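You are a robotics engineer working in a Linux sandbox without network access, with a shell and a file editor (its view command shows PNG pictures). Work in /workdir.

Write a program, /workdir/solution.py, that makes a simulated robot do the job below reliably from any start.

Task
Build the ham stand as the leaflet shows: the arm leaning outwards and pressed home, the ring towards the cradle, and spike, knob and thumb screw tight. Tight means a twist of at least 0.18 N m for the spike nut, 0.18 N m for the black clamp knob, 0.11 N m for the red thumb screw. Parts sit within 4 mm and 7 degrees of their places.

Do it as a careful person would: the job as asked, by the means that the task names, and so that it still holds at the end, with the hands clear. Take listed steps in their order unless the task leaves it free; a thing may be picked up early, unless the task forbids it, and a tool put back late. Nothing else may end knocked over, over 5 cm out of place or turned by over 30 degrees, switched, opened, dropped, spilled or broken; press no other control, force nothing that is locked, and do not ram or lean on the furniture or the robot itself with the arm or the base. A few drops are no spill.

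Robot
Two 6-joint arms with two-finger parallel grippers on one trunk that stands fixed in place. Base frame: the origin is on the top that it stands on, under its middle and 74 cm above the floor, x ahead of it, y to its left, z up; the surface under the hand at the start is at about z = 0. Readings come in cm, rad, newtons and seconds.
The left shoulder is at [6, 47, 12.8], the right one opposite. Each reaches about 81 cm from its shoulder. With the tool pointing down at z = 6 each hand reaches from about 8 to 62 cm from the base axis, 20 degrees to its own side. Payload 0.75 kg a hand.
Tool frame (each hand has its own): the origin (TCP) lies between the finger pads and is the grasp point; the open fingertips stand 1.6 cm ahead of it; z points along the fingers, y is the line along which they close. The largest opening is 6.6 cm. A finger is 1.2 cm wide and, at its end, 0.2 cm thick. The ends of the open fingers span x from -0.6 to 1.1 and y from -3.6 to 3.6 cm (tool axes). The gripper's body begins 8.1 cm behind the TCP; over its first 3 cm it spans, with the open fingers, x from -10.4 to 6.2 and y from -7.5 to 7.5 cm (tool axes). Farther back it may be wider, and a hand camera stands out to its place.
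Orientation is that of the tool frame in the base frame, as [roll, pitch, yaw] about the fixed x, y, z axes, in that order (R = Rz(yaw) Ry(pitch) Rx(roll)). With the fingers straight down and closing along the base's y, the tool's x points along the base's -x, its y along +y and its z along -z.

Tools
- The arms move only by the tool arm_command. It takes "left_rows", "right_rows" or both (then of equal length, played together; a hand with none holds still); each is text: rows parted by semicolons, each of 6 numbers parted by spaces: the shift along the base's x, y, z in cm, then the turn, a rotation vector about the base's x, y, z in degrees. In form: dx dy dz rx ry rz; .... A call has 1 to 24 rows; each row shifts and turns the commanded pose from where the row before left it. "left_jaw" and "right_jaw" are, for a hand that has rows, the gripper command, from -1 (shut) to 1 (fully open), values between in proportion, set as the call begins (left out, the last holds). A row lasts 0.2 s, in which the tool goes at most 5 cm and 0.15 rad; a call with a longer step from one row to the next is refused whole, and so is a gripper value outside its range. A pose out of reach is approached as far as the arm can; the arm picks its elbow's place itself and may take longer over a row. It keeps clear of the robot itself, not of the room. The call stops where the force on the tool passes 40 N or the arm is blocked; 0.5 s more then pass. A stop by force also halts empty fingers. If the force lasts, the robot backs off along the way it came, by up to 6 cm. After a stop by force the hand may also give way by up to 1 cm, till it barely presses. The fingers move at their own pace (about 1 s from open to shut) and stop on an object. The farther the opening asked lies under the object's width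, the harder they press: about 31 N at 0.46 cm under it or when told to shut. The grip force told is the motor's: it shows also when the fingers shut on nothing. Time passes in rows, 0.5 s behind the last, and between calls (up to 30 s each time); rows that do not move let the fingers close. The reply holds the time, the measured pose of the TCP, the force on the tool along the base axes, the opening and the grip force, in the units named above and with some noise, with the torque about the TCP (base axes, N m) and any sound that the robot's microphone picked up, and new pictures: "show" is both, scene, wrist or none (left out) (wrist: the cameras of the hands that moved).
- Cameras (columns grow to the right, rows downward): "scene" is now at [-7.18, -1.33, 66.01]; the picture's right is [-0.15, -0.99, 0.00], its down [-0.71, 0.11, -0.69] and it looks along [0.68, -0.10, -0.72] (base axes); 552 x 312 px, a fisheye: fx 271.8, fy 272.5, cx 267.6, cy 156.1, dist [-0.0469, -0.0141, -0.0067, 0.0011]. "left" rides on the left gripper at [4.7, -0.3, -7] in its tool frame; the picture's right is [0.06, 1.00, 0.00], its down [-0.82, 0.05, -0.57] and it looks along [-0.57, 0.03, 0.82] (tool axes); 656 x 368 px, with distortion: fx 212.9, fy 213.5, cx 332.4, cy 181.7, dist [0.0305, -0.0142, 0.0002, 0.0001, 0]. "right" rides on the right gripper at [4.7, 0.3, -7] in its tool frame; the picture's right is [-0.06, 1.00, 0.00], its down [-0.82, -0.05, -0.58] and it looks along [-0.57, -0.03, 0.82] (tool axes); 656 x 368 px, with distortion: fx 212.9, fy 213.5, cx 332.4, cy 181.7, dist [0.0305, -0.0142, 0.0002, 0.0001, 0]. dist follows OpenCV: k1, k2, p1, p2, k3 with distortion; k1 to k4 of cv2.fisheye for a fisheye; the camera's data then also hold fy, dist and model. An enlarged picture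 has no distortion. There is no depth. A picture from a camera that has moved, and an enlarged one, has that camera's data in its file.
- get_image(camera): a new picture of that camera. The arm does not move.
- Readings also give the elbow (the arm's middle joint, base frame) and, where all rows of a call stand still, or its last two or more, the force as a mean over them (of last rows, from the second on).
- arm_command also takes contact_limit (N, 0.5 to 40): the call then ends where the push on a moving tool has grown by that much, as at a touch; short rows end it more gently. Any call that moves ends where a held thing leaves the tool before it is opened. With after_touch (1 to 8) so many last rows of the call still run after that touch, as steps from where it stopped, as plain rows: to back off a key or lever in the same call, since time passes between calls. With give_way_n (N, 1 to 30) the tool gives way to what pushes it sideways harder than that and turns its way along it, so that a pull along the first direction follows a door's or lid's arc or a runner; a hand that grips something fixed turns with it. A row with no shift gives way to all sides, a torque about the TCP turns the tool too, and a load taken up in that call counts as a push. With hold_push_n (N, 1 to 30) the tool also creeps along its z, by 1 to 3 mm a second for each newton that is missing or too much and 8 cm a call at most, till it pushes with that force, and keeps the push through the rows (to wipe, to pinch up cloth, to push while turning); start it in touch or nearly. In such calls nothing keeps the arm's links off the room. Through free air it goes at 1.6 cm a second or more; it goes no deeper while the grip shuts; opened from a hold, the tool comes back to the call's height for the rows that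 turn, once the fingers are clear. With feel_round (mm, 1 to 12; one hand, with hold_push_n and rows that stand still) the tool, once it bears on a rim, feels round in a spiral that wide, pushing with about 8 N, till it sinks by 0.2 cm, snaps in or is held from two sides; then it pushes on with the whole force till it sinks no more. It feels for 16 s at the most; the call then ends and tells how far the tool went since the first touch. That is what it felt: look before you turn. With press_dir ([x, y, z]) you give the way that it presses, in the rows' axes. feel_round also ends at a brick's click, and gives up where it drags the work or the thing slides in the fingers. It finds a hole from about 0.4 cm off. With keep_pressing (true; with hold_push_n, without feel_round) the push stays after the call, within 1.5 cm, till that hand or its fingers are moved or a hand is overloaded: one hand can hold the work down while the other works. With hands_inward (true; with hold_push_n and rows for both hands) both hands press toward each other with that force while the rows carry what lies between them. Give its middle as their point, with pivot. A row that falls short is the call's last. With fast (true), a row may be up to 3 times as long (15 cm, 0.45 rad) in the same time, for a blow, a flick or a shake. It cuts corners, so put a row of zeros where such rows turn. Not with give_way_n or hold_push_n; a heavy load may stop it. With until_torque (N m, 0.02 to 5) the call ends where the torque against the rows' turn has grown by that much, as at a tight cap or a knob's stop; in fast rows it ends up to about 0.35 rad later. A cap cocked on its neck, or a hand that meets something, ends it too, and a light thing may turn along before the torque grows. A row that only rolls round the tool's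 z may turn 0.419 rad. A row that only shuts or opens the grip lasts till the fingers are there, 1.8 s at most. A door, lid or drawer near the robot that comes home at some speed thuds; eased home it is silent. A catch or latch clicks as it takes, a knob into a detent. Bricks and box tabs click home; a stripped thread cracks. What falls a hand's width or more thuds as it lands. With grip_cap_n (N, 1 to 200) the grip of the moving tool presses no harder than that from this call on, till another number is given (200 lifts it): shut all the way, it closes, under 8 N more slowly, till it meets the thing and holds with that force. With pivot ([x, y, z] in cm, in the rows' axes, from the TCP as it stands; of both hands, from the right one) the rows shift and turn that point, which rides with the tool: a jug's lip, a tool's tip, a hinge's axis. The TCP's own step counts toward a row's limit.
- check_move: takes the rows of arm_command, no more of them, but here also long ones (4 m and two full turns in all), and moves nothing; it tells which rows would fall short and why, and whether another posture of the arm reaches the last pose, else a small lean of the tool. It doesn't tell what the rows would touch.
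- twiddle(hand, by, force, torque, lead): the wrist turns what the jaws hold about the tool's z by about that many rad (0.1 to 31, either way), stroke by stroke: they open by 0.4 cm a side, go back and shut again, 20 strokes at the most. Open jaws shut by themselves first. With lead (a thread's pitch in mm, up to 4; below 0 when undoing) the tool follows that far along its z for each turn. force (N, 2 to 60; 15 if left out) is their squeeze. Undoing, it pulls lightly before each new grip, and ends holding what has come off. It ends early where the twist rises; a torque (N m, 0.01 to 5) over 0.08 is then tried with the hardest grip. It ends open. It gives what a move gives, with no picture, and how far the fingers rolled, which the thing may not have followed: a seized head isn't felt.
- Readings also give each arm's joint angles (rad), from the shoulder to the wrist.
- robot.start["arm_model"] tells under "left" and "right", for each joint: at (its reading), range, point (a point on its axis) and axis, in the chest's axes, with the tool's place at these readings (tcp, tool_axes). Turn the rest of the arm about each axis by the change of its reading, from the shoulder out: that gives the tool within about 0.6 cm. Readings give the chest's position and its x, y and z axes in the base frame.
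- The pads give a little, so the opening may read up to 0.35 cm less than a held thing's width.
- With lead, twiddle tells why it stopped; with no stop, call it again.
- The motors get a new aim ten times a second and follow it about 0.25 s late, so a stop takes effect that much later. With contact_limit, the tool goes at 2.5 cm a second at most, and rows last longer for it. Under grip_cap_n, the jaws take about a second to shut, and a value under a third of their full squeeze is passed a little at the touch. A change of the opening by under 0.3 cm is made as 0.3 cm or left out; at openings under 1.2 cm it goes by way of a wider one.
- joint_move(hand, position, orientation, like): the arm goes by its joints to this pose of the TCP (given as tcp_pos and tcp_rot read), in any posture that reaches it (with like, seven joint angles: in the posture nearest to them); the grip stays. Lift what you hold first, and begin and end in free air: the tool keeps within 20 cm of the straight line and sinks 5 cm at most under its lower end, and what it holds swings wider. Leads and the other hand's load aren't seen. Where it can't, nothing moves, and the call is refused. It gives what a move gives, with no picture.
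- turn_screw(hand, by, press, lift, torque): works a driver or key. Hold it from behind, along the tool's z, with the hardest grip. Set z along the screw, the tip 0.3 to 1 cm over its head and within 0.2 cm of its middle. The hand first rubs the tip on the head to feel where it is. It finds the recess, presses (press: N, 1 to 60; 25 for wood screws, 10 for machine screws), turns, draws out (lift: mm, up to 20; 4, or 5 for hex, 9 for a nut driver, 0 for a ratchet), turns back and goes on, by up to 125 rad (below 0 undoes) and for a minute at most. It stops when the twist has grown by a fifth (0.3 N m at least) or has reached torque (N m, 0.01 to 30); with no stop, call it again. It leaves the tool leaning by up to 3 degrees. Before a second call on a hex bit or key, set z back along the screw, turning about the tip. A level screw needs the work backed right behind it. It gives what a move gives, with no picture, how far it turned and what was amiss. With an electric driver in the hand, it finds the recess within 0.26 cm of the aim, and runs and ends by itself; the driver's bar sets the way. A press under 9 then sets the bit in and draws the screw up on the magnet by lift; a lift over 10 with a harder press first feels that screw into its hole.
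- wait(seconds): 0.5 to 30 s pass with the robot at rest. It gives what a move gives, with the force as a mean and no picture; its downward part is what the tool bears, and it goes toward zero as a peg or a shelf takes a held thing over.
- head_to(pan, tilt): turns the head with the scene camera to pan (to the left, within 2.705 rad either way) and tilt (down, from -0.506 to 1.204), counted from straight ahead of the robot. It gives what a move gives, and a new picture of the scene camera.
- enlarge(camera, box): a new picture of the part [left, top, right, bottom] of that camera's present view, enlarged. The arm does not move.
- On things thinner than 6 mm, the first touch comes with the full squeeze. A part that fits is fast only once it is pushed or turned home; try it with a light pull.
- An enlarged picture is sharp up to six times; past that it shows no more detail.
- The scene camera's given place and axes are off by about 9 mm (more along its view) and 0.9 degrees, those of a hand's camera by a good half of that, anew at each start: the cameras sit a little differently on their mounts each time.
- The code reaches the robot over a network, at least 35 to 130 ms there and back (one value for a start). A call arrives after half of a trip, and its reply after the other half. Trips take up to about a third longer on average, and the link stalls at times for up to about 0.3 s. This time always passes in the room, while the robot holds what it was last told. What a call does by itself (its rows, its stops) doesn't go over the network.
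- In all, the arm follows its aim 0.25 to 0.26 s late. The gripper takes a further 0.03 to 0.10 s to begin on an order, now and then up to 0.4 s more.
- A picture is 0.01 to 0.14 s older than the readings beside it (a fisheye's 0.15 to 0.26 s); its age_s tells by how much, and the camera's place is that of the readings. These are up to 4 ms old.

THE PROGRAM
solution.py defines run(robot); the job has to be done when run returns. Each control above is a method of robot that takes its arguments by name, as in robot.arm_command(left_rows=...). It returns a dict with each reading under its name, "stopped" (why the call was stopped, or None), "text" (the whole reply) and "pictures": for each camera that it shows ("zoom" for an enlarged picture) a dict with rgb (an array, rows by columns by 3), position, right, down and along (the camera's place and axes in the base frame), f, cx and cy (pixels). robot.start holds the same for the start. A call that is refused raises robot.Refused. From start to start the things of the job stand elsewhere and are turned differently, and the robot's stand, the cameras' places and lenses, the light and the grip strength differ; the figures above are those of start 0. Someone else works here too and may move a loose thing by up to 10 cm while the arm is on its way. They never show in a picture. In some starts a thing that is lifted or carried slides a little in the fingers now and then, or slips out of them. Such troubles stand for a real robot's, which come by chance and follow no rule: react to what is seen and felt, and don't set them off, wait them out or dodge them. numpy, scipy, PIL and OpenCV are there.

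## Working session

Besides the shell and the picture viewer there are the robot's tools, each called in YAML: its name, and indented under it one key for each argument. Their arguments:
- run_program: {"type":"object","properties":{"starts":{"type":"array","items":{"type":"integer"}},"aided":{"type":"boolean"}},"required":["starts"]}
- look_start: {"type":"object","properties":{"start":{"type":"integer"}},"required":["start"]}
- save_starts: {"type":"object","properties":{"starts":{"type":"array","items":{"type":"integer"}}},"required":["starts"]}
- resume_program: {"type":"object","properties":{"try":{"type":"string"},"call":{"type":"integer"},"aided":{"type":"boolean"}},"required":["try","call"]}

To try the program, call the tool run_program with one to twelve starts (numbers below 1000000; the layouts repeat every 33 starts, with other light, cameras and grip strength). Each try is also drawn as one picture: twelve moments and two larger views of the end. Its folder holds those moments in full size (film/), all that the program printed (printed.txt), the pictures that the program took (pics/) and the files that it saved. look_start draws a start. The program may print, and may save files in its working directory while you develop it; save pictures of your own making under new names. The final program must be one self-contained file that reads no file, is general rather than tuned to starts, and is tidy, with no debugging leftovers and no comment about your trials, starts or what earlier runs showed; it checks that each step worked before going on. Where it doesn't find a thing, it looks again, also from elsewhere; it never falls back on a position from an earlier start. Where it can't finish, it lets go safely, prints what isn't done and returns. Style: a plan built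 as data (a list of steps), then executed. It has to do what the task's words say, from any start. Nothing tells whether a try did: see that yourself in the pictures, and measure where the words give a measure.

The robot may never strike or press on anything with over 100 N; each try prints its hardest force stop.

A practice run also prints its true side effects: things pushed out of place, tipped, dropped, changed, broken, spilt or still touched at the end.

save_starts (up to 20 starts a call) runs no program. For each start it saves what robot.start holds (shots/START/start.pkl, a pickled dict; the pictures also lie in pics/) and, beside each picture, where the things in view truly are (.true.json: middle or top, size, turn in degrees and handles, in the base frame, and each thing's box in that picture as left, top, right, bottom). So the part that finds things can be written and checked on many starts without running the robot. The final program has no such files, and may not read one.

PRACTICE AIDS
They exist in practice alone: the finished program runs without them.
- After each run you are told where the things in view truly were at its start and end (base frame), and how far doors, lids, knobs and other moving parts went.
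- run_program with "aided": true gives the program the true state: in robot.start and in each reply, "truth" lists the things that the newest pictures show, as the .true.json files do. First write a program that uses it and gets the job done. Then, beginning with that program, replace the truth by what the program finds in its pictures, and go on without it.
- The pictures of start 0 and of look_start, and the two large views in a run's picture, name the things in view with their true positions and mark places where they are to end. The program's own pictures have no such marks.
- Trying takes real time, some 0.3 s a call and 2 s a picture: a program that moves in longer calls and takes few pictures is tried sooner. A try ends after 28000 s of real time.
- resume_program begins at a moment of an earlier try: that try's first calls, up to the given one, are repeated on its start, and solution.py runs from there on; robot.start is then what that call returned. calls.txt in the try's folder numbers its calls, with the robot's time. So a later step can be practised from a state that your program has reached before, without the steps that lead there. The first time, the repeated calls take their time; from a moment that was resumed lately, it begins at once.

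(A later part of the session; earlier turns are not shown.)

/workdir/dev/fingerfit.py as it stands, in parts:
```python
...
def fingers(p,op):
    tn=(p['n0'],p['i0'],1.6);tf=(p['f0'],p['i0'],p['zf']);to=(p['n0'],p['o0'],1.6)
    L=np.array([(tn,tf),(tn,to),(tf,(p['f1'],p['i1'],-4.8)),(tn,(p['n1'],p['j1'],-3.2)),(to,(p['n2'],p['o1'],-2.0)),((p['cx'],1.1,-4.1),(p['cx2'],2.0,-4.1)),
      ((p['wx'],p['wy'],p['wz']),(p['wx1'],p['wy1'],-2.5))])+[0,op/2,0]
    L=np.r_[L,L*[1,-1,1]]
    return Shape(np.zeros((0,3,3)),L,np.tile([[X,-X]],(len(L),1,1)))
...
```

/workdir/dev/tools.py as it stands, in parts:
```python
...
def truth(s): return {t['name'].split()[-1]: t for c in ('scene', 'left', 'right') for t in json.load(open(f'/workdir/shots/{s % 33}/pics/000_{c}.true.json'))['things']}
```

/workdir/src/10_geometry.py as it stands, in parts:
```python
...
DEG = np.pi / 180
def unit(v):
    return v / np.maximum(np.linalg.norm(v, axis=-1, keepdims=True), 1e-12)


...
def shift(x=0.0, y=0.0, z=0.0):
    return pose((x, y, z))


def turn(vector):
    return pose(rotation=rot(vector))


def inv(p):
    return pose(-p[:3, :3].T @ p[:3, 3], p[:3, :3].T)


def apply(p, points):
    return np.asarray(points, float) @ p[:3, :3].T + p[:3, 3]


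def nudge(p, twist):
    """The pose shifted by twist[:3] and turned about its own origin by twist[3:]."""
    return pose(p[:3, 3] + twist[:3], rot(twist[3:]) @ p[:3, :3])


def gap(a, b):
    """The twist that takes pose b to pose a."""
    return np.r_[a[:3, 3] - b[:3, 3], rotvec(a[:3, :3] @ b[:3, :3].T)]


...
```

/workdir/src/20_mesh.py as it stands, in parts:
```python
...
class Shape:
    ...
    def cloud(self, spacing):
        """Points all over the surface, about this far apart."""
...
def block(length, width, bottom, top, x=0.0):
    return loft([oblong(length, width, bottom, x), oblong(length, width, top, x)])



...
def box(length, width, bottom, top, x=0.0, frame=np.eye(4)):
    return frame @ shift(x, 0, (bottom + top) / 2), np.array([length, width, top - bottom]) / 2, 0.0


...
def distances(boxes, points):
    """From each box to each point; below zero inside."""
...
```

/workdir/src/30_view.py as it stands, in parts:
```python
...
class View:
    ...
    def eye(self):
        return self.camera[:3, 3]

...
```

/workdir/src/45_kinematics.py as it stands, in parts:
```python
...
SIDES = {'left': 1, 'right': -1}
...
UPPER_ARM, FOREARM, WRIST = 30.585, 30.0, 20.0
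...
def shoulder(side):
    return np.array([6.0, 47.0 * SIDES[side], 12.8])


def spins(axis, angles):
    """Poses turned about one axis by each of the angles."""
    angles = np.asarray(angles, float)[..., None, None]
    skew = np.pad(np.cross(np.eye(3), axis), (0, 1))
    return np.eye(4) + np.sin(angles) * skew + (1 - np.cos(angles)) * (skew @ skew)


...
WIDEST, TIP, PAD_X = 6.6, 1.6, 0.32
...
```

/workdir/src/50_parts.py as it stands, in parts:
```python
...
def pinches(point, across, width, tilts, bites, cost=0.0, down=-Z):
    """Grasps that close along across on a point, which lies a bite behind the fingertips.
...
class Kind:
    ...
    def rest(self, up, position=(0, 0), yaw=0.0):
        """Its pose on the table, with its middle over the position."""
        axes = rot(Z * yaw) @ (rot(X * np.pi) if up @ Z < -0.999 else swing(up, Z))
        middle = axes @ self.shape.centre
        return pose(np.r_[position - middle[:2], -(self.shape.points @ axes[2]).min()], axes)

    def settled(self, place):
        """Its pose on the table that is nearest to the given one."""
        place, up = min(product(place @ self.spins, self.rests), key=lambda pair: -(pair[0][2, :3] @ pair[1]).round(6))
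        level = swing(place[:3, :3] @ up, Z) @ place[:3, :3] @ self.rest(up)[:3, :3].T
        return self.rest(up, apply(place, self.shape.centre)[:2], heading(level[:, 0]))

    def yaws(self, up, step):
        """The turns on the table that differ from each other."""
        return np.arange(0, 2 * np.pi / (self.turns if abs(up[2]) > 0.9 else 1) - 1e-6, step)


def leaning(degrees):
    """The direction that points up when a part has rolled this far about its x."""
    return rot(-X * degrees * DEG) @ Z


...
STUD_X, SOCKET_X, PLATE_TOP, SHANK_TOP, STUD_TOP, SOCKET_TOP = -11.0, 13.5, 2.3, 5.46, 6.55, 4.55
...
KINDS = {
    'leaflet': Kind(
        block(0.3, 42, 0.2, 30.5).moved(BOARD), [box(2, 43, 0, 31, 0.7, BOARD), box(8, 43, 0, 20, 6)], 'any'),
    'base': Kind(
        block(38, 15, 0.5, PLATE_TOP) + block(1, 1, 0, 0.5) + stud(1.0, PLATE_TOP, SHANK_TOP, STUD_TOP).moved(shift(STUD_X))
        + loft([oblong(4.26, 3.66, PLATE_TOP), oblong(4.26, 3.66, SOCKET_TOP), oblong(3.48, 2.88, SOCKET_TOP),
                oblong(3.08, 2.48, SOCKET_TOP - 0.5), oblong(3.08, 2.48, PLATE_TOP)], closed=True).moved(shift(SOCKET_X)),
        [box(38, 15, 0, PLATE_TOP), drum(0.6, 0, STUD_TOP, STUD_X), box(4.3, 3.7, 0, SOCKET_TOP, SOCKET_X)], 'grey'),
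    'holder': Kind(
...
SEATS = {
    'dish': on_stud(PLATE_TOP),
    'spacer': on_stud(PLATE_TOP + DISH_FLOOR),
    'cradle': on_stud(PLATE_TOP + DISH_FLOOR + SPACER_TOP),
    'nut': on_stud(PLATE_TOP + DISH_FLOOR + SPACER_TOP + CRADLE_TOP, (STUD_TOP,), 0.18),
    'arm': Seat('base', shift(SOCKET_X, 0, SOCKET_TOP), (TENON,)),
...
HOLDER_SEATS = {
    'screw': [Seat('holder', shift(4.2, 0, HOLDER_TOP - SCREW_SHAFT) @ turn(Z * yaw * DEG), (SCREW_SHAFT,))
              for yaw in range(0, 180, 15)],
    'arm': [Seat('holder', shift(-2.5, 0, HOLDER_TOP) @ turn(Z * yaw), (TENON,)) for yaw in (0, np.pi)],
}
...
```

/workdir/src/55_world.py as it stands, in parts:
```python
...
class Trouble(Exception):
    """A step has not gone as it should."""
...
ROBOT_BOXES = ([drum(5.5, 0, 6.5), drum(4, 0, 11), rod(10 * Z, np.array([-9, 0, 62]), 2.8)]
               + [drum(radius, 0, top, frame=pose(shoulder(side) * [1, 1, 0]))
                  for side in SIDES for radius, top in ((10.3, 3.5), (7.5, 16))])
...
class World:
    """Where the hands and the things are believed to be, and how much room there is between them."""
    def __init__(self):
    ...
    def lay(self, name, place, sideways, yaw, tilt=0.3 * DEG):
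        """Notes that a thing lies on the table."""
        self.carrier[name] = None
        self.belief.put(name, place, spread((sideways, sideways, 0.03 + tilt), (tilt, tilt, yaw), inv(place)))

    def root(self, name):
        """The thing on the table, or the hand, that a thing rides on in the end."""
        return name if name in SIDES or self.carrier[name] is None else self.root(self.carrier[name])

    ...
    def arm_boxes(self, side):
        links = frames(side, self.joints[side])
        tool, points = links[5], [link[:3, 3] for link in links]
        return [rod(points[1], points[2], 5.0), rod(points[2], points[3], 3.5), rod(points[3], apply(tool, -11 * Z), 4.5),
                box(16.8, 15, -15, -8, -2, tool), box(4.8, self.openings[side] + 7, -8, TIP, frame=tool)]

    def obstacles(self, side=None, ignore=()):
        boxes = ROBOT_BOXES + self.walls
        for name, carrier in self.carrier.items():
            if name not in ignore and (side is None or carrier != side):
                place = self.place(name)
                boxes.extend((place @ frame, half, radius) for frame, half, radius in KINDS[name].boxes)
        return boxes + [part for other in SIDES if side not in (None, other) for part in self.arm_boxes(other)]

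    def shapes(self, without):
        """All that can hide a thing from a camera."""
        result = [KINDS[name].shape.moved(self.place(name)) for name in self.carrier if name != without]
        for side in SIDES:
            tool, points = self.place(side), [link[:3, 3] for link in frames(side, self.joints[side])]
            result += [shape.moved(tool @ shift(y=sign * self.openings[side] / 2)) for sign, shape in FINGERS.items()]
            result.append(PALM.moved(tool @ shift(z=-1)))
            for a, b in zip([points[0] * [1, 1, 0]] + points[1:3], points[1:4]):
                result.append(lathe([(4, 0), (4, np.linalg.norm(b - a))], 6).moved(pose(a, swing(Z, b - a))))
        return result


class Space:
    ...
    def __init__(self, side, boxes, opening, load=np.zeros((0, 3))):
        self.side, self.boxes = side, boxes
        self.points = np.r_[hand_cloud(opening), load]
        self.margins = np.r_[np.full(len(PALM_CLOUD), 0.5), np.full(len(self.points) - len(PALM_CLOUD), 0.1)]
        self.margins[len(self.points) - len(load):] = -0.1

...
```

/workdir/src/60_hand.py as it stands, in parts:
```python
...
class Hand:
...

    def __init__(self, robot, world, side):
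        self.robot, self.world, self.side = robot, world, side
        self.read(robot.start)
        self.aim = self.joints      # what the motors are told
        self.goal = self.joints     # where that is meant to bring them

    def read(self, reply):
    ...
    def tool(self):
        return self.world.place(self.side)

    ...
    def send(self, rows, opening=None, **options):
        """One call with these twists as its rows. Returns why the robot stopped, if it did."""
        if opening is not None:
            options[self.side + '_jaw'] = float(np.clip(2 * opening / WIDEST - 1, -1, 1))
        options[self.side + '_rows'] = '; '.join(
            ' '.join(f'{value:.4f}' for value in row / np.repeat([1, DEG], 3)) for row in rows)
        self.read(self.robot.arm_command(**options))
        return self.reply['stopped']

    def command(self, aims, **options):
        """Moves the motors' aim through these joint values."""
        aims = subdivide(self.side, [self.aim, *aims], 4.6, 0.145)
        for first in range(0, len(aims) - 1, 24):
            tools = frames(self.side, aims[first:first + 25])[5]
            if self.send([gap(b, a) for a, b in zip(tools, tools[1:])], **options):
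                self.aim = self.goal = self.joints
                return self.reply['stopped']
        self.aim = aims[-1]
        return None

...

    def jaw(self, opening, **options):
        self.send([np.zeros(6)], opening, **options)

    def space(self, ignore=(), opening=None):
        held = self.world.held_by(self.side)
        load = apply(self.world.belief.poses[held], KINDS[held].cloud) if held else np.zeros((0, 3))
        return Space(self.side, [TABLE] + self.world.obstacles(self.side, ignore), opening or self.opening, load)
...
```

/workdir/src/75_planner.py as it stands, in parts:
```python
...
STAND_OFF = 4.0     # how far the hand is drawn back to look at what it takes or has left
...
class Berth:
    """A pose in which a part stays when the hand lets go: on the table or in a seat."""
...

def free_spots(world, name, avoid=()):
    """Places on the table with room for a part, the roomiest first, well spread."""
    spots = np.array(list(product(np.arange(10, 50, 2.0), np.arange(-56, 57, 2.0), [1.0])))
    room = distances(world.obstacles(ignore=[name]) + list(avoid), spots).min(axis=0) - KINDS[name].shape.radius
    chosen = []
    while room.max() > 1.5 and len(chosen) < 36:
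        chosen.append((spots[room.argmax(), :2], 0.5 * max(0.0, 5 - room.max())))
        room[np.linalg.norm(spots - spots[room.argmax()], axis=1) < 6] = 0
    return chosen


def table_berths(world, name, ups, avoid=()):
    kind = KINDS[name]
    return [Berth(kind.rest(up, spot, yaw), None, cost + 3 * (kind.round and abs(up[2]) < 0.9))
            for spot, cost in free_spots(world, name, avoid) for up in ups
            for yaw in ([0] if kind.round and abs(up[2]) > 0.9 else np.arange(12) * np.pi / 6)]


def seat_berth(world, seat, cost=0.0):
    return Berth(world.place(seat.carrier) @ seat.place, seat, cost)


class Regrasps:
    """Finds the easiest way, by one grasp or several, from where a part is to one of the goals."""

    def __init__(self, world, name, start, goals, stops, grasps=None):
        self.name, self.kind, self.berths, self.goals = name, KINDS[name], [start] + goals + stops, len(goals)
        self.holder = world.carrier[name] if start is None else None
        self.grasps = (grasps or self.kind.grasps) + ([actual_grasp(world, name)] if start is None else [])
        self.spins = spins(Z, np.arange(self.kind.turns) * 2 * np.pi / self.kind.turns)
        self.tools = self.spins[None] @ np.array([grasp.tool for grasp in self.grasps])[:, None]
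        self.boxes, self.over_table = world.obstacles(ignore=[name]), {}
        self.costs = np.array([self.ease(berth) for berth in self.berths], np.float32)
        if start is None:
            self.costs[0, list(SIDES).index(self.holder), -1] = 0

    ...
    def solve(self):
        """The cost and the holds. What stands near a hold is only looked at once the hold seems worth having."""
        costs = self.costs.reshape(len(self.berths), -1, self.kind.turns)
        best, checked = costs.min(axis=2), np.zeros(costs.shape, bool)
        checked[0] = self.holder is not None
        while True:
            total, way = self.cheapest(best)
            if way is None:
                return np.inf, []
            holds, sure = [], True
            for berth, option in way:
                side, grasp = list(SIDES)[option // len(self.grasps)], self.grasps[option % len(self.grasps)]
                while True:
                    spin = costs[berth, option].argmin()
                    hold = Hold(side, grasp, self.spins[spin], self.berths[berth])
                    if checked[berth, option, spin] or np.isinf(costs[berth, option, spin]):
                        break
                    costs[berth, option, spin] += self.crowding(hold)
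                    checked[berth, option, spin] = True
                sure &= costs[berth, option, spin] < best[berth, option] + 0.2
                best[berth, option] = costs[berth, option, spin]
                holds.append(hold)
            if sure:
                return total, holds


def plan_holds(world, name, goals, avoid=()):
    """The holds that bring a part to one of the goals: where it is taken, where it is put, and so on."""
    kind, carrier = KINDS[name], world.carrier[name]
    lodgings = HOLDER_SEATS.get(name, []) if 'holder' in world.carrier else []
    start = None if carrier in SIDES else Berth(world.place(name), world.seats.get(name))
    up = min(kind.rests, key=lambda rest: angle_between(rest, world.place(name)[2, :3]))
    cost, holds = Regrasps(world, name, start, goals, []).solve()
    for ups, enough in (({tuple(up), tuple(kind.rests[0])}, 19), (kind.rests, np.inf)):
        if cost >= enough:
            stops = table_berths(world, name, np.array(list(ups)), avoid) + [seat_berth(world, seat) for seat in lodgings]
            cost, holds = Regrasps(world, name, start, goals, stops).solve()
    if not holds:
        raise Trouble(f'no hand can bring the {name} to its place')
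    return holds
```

```bash
cd /workdir; tail -22 dev/e4.py | cut -c1-200; cut -c1-170 runs/007_start0/printed.txt | tail -32; ls runs/007_start0
```

```text
        p=np.array([20,0,14.])
        p=np.array([20,-8,14.]) if tilt==0 else p
        pan=73
        R=down(pan+(180 if tilt<=0 else 10),tilt)
        q=ik(h,p,R);print(tilt,R[:,2],q)
        if not okq(q): continue
        travel(b,h,p,R); b.go(h,[p[0],p[1],9])
        b.go(h,[p[0],p[1],-0.5],step=0.5,contact_limit=15); b.show(h,'tilt %d'%tilt)
        b.cmd[h]=b.pose(h); b.go(h,b.cmd[h][0]+[0,0,10]); b.show(h)
    travel(b,h,[31,-14,15],down(180))
    b.go(h,[31,-14,4.2]);b.go(h,jaw=-1,hold=5); b.show(h,'grip'); tr('base')
    for k in range(8):
        b.go(h,b.cmd[h][0]+[-.5,0,0]); b.show(h,'drag'); 
    tr('base')
    for k in range(3):
        b.go(h,b.cmd[h][0]+[0,-2,0],step=.5); b.show(h,'drag y'); tr('base')
    for k in range(6):
        b.go(h,b.cmd[h][0]+[0,0,.5]); b.show(h,'lift')
    tr('base')
    b.go(h,b.cmd[h][0]+[0,0,-3],step=.5)
    b.go(h,jaw=1,hold=5);b.go(h,b.cmd[h][0]+[0,0,10]);tr('base')
    b.save()
tilt 60 t48.9 p [20.21  0.09  4.14] err [0.21 0.09 4.64] rot [ 0.6  0.4 -0.7] F [ 0.8  2.9 -0.9] op 6.6 0.1
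 t50.2 p [20.04 -0.04 13.11] err [-0.17 -0.13 -1.03] rot [-1.4  0.7 -0.2] F [ 1.2  0.9 -6.1] op 6.6 0.0
70 [ 0.11  0.93 -0.34] [1.18 0.11 0.   2.24 2.57 0.49 0.42]
STOP stopped in row 8 (right hand): the force on the tool changed by as much as was asked; the commanded pose now lies on the row's line, as far along as the tool got
tilt 70 t54.5 p [20.03  0.03  6.4 ] err [0.03 0.03 6.9 ] rot [-0.6  0.3 -0.3] F [ 0.   2.9 -3.9] op 6.6 0.1
 t55.9 p [19.9  -0.08 15.64] err [-0.13 -0.11 -0.76] rot [-0.9  0.4  0.2] F [-0.4 -0.6 -6.2] op 6.6 0.0
grip t63.6 p [ 30.62 -13.06   4.9 ] err [-0.38  0.94  0.7 ] rot [ 0.7  0.8 -0.4] F [-1.2  5.3  0.3] op 4.26 31.3
    base ([31.0, -0.1, 3.3], -90.0, 0)
drag t64.5 p [ 30.62 -13.05   4.9 ] err [0.12 0.95 0.7 ] rot [ 0.7  0.8 -0.4] F [ 9.7 14.1  0.6] op 4.26 30.5
drag t65.2 p [ 30.59 -13.05   4.9 ] err [0.59 0.95 0.7 ] rot [ 0.9  0.6 -0.8] F [15.6 21.   0.9] op 4.23 31.1
drag t66.0 p [ 30.55 -13.05   4.91] err [1.05 0.95 0.71] rot [ 1.3  0.4 -1.8] F [19.3 25.6 -0.2] op 4.21 30.0
drag t66.8 p [ 30.16 -13.31   4.9 ] err [1.16 0.69 0.7 ] rot [ 1.1  0.4 -2.9] F [19.6 24.7  1.1] op 4.21 29.4
drag t67.5 p [ 29.79 -13.49   4.87] err [1.29 0.51 0.67] rot [ 1.1  0.3 -3.4] F [19.3 23.4 -2.2] op 4.21 29.3
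drag t68.3 p [ 29.47 -13.67   4.86] err [1.47 0.33 0.66] rot [ 1.   0.2 -3.8] F [19.9 22.4 -0.2] op 4.21 29.4
drag t69.0 p [ 29.2  -13.75   4.85] err [1.7  0.25 0.65] rot [ 1.   0.1 -4. ] F [19.4 20.5 -1. ] op 4.21 29.6
drag t69.8 p [ 28.9  -13.88   4.84] err [1.9  0.12 0.64] rot [ 0.9  0.1 -4.2] F [20.2 21.5  0.2] op 4.21 30.1
    base ([30.0, -1.0, 3.3], -92.0, 0)
drag y t71.3 p [ 27.44 -15.01   4.58] err [0.44 0.99 0.38] rot [ 1.   0.8 -4.2] F [14.6 23.8 -1.3] op 4.26 30.2
    base ([29.1, -2.1, 3.3], -93.0, 0)
drag y t72.7 p [ 26.58 -16.57   4.58] err [-0.42  1.43  0.38] rot [ 0.9  1.3 -3.5] F [ 8.  24.3 -1.2] op 4.28 30.9
    base ([28.2, -3.7, 3.3], -93.0, 0)
drag y t74.2 p [ 26.25 -18.2    4.56] err [-0.75  1.8   0.36] rot [ 1.2  1.4 -2.1] F [ 8.1 25.1 -3.5] op 4.3 30.8
    base ([27.7, -5.3, 3.3], -93.0, 0)
lift t75.0 p [ 26.22 -18.74   4.62] err [-0.78  1.26 -0.08] rot [ 0.4  1.9 -2. ] F [ 6.2 21.3 -7.8] op 4.3 30.9
lift t75.8 p [ 26.28 -19.2    4.65] err [-0.72  0.8  -0.55] rot [-0.3  2.4 -2. ] F [  6.   18.9 -12.7] op 4.28 30.9
lift t76.5 p [ 26.28 -19.61   4.71] err [-0.72  0.39 -0.99] rot [-1.2  2.8 -2.1] F [  8.5  17.3 -18.6] op 4.28 30.8
lift t77.3 p [ 26.24 -19.9    4.91] err [-0.76  0.1  -1.29] rot [-1.8  3.  -2.2] F [  6.2  13.3 -23.1] op 4.28 30.6
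STOP stopped in row 1 (right hand): the held thing left the tool; the commanded pose is now the measured one
lift t79.0 p [ 26.58 -20.26   6.55] err [-0.42 -0.26 -0.15] rot [-1.6  2.1  0.8] F [-2.6 -1.7 -0.6] op 0.0 22.7
lift t79.8 p [ 26.44 -20.42   6.66] err [-0.56 -0.42 -0.54] rot [-2.1  2.6  0.8] F [-1.1 -2.  -4.8] op 0.0 23.2
    base ([27.4, -7.1, 3.3], -92.0, 0)
    base ([27.0, -7.3, 3.3], -93.0, 0)
calls.txt
film
film.png
log.pkl
pics
printed.txt
solution.py
```

```bash
cd /workdir; python - <<'E'
p='src/60_hand.py';s=open(p).read()
s=s.replace('''    def __init__(self, robot, world, side):
        self.robot, self.world, self.side = robot, world, side
''','''    def __init__(self, robot, world, side, pair):
        self.robot, self.world, self.side, self.pair = robot, world, side, pair
''')
s=s.replace('''        self.read(self.robot.arm_command(**options))
        return self.reply['stopped']
''','''        reply = self.robot.arm_command(**options)
        for hand in self.pair.values():
            hand.read(reply)
            if reply['stopped'] or hand is self and 'hold_push_n' in options:
                hand.aim = hand.goal = hand.joints
        return reply['stopped']
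''')
s=s.replace('''                self.aim = self.goal = self.joints
                return self.reply['stopped']
        self.aim = aims[-1]''','''                return self.reply['stopped']
        self.aim = aims[-1]''')
s=s.replace('''    def jaw(self, opening, **options):
        self.send([np.zeros(6)], opening, **options)
''','''    def jaw(self, opening, **options):
        """Opens or shuts the fingers. A stop by force halts them, so they are told again."""
        for _ in range(3):
            if not self.send([np.zeros(6)], opening, **options):
                return
''')
open(p,'w').write(s)

p='src/50_parts.py';s=open(p).read()
s=s.replace("""box(4.3, 3.7, 0, SOCKET_TOP, SOCKET_X)], 'grey'),""","""box(4.3, 3.7, 0, SOCKET_TOP, SOCKET_X)], 'grey',
        grasps=[grasp for x, z, across, width in ((STUD_X, 4.6, X, 1.0), (STUD_X, 4.6, Y, 1.0), (SOCKET_X, 4.1, X, 4.26),
                                                  (SOCKET_X, 4.1, Y, 3.66))
                for grasp in pinches((x, 0, z), across, width, range(-45, 46, 5), (1.0,))]),""")
open(p,'w').write(s)

p='src/55_world.py';s=open(p).read()
s=s.replace('''    def root(self, name):''','''    def stand_at(self, table):
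        """Notes the table's top. Walls run along its far edge and a little way off its right one."""
        frame, half, _ = self.table = table
        self.walls = [box(10, 400, -10, 200, half[0] + 5, frame), box(10, 400, -10, 200, half[1] + 21, frame @ turn(-Z * np.pi / 2))]

    def forget(self, name):
        """Drops a thing that is not where it was believed to be, and all that rode on it."""
        for rider in [other for other, carrier in self.carrier.items() if carrier == name]:
            self.forget(rider)
        self.carrier.pop(name, None)
        self.seats.pop(name, None)

    def root(self, name):''')
open(p,'w').write(s)

p='src/75_planner.py';s=open(p).read()
a=s.index("def free_spots");b=s.index("def seat_berth")
s=s[:a]+'''def free_spots(world, name, avoid=()):
    """Places on the table with room for a part, well spread, each with what it costs to use it."""
    frame, half, _ = world.table
    spots = np.array(list(product(np.arange(10, 50, 2.0), np.arange(-56, 57, 2.0), [1.0])))
    inside = (half[:2] - np.abs(apply(inv(frame), spots)[:, :2])).min(axis=1)
    room = np.minimum(distances(world.obstacles(ignore=[name]) + list(avoid), spots).min(axis=0), inside - 5)
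    room -= KINDS[name].shape.radius
    costs = 0.5 * np.maximum(5 - room, 0) + 0.03 * np.linalg.norm(spots - world.place(name)[:3, 3], axis=1)
    costs[room < 1.5] = np.inf
    chosen = []
    while np.isfinite(costs.min()) and len(chosen) < 40:
        chosen.append((spots[costs.argmin(), :2], costs.min()))
        costs[np.linalg.norm(spots - spots[costs.argmin()], axis=1) < 7] = np.inf
    return chosen


def table_berths(world, name, ups, avoid=()):
    kind = KINDS[name]
    return [Berth(kind.rest(up, spot, yaw), None, cost + 3 * (kind.round and abs(up[2]) < 0.9))
            for spot, cost in free_spots(world, name, avoid) for up in ups for yaw in kind.yaws(up, np.pi / 6)]


'''+s[b:]
s=s.replace('''        self.spins = spins(Z, np.arange(self.kind.turns) * 2 * np.pi / self.kind.turns)
        self.tools = self.spins[None]''','''        self.tools = self.kind.spins[None]''').replace("self.spins[spin]","self.kind.spins[spin]")
a=s.index("def plan_holds")
s=s[:a]+'''def plan_holds(world, name, goals, avoid=()):
    """The holds that bring a part to one of the goals: where it is taken, where it is put, and so on."""
    kind, carrier = KINDS[name], world.carrier[name]
    start = None if carrier in SIDES else Berth(world.place(name), world.seats.get(name))
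    lodgings = [seat_berth(world, seat) for seat in HOLDER_SEATS.get(name, []) if 'holder' in world.carrier]
    as_it_lies = kind.settled(world.place(name))[2, :3]
    likely = [up for up in kind.rests if max(up @ as_it_lies, up @ Z, up @ kind.rests[0]) > 0.99]
    cost, holds = Regrasps(world, name, start, goals, []).solve()
    for ups, enough in ((likely, 19), (kind.rests, np.inf)):
        if cost >= enough:
            cost, holds = Regrasps(world, name, start, goals, table_berths(world, name, ups, avoid) + lodgings).solve()
    if not holds:
        raise Trouble(f'no hand can bring the {name} to its place')
    return holds


# ---------------------------------------------------------------- planning how to draw the base within reach

GYRATION = 20.0     # how far from its middle the base's friction acts


def seat_on_base(name):
    return np.eye(4) if name == 'base' else seat_on_base(SEATS[name].carrier) @ SEATS[name].place


def spare_reach(places):
    """For each pose of the base and each threaded part: by how much the nearer hand outreaches it from above."""
    wrists = np.array([(seat_on_base(name) @ shift(z=seat.gates[0] + STAND_OFF + WRIST + TIP + 1.6))[:, 3]
                       for name, seat in SEATS.items() if seat.torque])
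    wrists = (places @ wrists.T).swapaxes(-1, -2)[..., :3]
    reach = np.min([np.linalg.norm(wrists - shoulder(side), axis=-1) for side in SIDES], axis=0)
    return np.minimum(UPPER_ARM + FOREARM - 0.5 - reach, np.linalg.norm(wrists[..., :2], axis=-1) - 13)


def dragged(place, handle, way):
    """The poses through which the base slides when a point of it is drawn along the way."""
    path = [place]
    for _ in range(8):
        lever = np.cross(Z, path[-1][:3, :3] @ handle) / GYRATION
        pull = np.linalg.solve(np.eye(3) + np.outer(lever, lever), way / 8)
        path.append(nudge(path[-1], np.r_[pull, Z * (lever @ pull) / GYRATION]))
    return np.array(path)


@dataclass
class Drag:
    hold: Hold
    handle: np.ndarray
    path: np.ndarray
    in_the_way: list


def plan_drag(world):
    """The drag that brings the threads best within reach for the least upset."""
    def awkwardness(place):
        return np.sum(np.maximum(3.5 - spare_reach(place), 0) ** 1.5)

    start, options = world.place('base'), []
    for x, way in product((STUD_X, SOCKET_X), product(range(-20, 21, 2), range(-24, 25, 2), [0])):
        path = dragged(start, x * X, np.array(way, float))
        options.append((awkwardness(path[-1]) + 0.15 * np.linalg.norm(way), x * X, np.array(way, float), path))
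    rim = block(38, 15, 0.5, PLATE_TOP).cloud(1.5)
    fixed = ROBOT_BOXES + world.walls + [part for name in ('holder', 'leaflet') for part in world.boxes(name)]
    loose = [name for name in SEATS if world.carrier.get(name, '') is None]
    best = (awkwardness(start) - 1, None)
    for cost, handle, way, path in sorted(options, key=lambda option: option[0]):
        if cost >= best[0]:
            break
        swept = [apply(place, rim) for place in path[::2]]

        def crowds(boxes, margin):
            gaps = np.array([distances(boxes, points).min(axis=1) for points in swept])
            return np.any(gaps < np.minimum(gaps[0] - 0.2, margin + 0.1 * np.linalg.norm(way)))

        if crowds(fixed, 1.5):
            continue
        in_the_way = [name for name in loose if crowds(world.boxes(name), 2.5)]
        grasps = [grasp for grasp in KINDS['base'].grasps if abs(grasp.tool[0, 3] - handle[0]) < 2
                  and abs((start @ grasp.tool)[:3, 1] @ unit(way)) > 0.7]
        cost += 2.5 * len(in_the_way)
        if cost < best[0] and grasps:
            ease, holds = Regrasps(world, 'base', Berth(start), [Berth(path[-1])], [], grasps, in_the_way).solve()
            if holds and cost + 0.3 * (ease - 8) < best[0]:
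                best = (cost + 0.3 * (ease - 8), Drag(holds[0], handle, path, in_the_way))
    if best[1] is None:
        raise Trouble('the base cannot be drawn within reach')
    return best[1]
'''
s=s.replace("stops, grasps=None):","stops, grasps=None, ignore=()):").replace("world.obstacles(ignore=[name]), {}","world.obstacles(ignore=[name, *ignore]), {}")
open(p,'w').write(s)

p='src/55_world.py';s=open(p).read()
a=s.index("    def obstacles(self");b=s.index("    def shapes(self")
s=s[:a]+'''    def boxes(self, name):
        if name not in self.carrier:
            return []
        place = self.place(name)
        return [(place @ frame, half, radius) for frame, half, radius in KINDS[name].boxes]

    def obstacles(self, side=None, ignore=()):
        """All that the arm of this side has to keep clear of; without a side, all but the arms."""
        things = [name for name, carrier in self.carrier.items() if name not in ignore and (not side or carrier != side)]
        return (ROBOT_BOXES + self.walls + [part for name in things for part in self.boxes(name)]
                + [part for other in SIDES if side not in (None, other) for part in self.arm_boxes(other)])

'''+s[b:]
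open(p,'w').write(s)
E
cat > dev/plantest.py <<'E'
exec(open('/workdir/dev/tools.py').read())
def world_of(s):
    w=World();T=truth(s);T.setdefault('leaflet',dict(centre=[66,-20,0],yaw=-90,tilt=0));h=T['holder']['centre']
    w.stand_at(box(85,135,-1,0,frame=shift(h[0]-7,h[1]+30.5)))
    for n,t in T.items():
        k=KINDS[n];up=Z if t['tilt']<45 else leaning(103) if n=='screw' else Y
        w.lay(n,k.rest(up,np.array(t['centre'][:2])-(n=='leaflet')*np.array([2,0]),t['yaw']*DEG+(n=='leaflet')*np.pi/2),.3,2*DEG)
    return w
def show(h):
    t=h.berth.place@h.spin@h.grasp.tool
    return '%s(%s%.0f,%.0f t%.0f)'%(h.side[0],h.berth.seat.carrier[0]+' ' if h.berth.seat else '',*t[:2,3],np.degrees(np.arccos(np.clip(-t[2,2],-1,1))))
def draw_base(w,s):
    for k in range(4):
        sp=spare_reach(w.place('base'))
        if sp.min()>0.5: print(s,'ok',sp.round(1),flush=True);return
        t0=time.time()
        try: d=plan_drag(w)
        except Trouble as e: print(s,sp.round(1),'FAIL');return
        print(s,sp.round(1),'drag',d.handle[0],(apply(d.path[-1],d.handle)-apply(d.path[0],d.handle))[:2].round(),'%.0f'%(gap(d.path[-1],d.path[0])[5]/DEG),show(d.hold),d.in_the_way,'%.0fs'%(time.time()-t0),end=' ')
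        for n in d.in_the_way:
            avoid=[box(42,19,0,3,frame=p) for p in d.path]
            H=plan_holds(w,n,table_berths(w,n,[w.place(n)[2,:3]],avoid),avoid);w.lay(n,H[-1].berth.place,.3,.03);print(n,len(H),end=' ')
        w.lay('base',d.path[-1],.3,.03)
def assemble(w,s):
    out=[];t0=time.time()
    for n,seat in SEATS.items():
        try:
            H=plan_holds(w,n,[seat_berth(w,seat)]);r='%s:%d'%(n[:2],len(H)//2) if not V else n+' '+' '.join(show(h) for h in H)+'\n'
        except Trouble as e: r=n+':FAIL'
        out.append(r);w.seat(n,seat)
    print(s,*out,'%.0fs'%(time.time()-t0),flush=True)
if __name__=='__main__':
    V='v' in sys.argv[1]
    for s in map(int,sys.argv[2:]):
        w=world_of(s);draw_base(w,s)
        if 'a' in sys.argv[1]: assemble(w,s)
E
export OMP_NUM_THREADS=1; (python dev/plantest.py d $(seq 0 16) > tmp/p1.txt 2>&1 &); timeout 550 python dev/plantest.py d $(seq 17 32) > tmp/p2.txt 2>&1; sleep 5; cat tmp/p1.txt tmp/p2.txt
```

```text
0 ok [11.5  7.8  0.6]
1 ok [ 3.6 12.1  5.8]
2 ok [5.1 9.7 2.4]
3 [ 5.8 -0.7 -7.6] drag 13.5 [-2. 24.] -1 l(43,9 t0) ['dish'] 2s dish 2 3 ok [ 3.2 10.8  4.8]
4 ok [5.1 7.9 1.2]
5 ok [ 1.8 10.7  4.4]
6 ok [ 6.8 14.6  7.2]
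7 ok [ 3.6 12.1  5.8]
8 ok [13.9 10.   2.5]
9 [14.4  2.1 -5.1] drag 13.5 [-12.  -8.] -14 r(34,-6 t0) ['dish', 'ring'] 3s dish 2 ring 2 9 ok [11.3 12.3  4.3]
10 ok [2.4 6.7 5.7]
11 ok [ 3.6 12.1  5.8]
12 [ 5.1 -1.2 -4.1] drag -11.0 [-16. -16.] 5 r(17,-5 t0) [] 1s 12 ok [8.3 3.5 3.2]
13 ok [ 7.7 10.6  3.5]
14 [ 5.9 -0.8 -2.8] drag 13.5 [-4. -8.] -12 r(41,-12 t0) ['washer', 'knob'] 1s washer 2 knob 2 14 ok [5.1 6.2 3.1]
15 ok [5.1 7.9 1.2]
16 ok [ 9.1 13.4  6.7]
17 [ 7.4 -9.5 -9.5] drag 13.5 [-6. 22.] 30 l(44,-2 t30) [] 1s 17 ok [5.8 5.  2.5]
18 [ 8.8  5.3 -1.7] drag 13.5 [-10.  -2.] -13 r(36,-13 t0) [] 1s 18 ok [ 9.3 11.4  3.6]
19 [ 7.7  5.4 -0.7] drag 13.5 [-2.  6.] 4 l(38,16 t0) [] 0s 19 ok [3.4 9.5 3.3]
20 [17.5  6.8 -0.8] drag -11.0 [ 0. -4.] 0 l(26,16 t0) [] 1s 20 ok [14.7  9.4  1.9]
21 [ 5.  -0.9 -1.9] drag 13.5 [-4. -6.] -9 r(41,-12 t0) [] 0s 21 ok [3.6 5.1 3.1]
22 [10.  -5.9 -8.7] drag 13.5 [-16.  12.] 2 r(41,-3 t10) [] 1s 22 ok [9.1 4.2 3.8]
23 ok [0.8 1.5 2.7]
24 [17.5  6.8 -0.8] drag -11.0 [ 0. -4.] 0 l(26,16 t0) [] 1s 24 ok [14.7  9.4  1.9]
25 ok [5.1 7.9 1.2]
26 [14.2  0.2  1.9] drag 13.5 [ 2. -2.] 1 r(15,-4 t0) [] 1s 26 ok [13.9  2.7  2.8]
27 [ 8.4 -7.9 -8. ] drag -11.0 [-14. -10.] 3 r(18,-11 t0) [] 1s 27 ok [8.5 4.  3.6]
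28 ok [10.8 13.7  5.9]
29 [17.5  6.8 -0.8] drag -11.0 [ 0. -4.] 0 l(26,16 t0) [] 1s 29 ok [14.7  9.4  1.9]
30 [11.  -3.9 -3.9] drag -11.0 [-12.  -4.] 4 r(21,-12 t0) ['ring'] 1s ring 2 30 ok [5.4 4.4 3.4]
31 [12.1  2.3 -4.7] drag 13.5 [-10.  -8.] -12 r(36,-8 t0) ['spacer', 'ring'] 3s spacer 2 ring 2 31 ok [ 8.8 12.   4.2]
32 [12.1  2.3 -4.7] drag 13.5 [-8. -6.] -10 r(36,-8 t0) ['ring', 'washer'] 3s ring 2 washer 2 32 ok [9.9 9.9 2.2]
```

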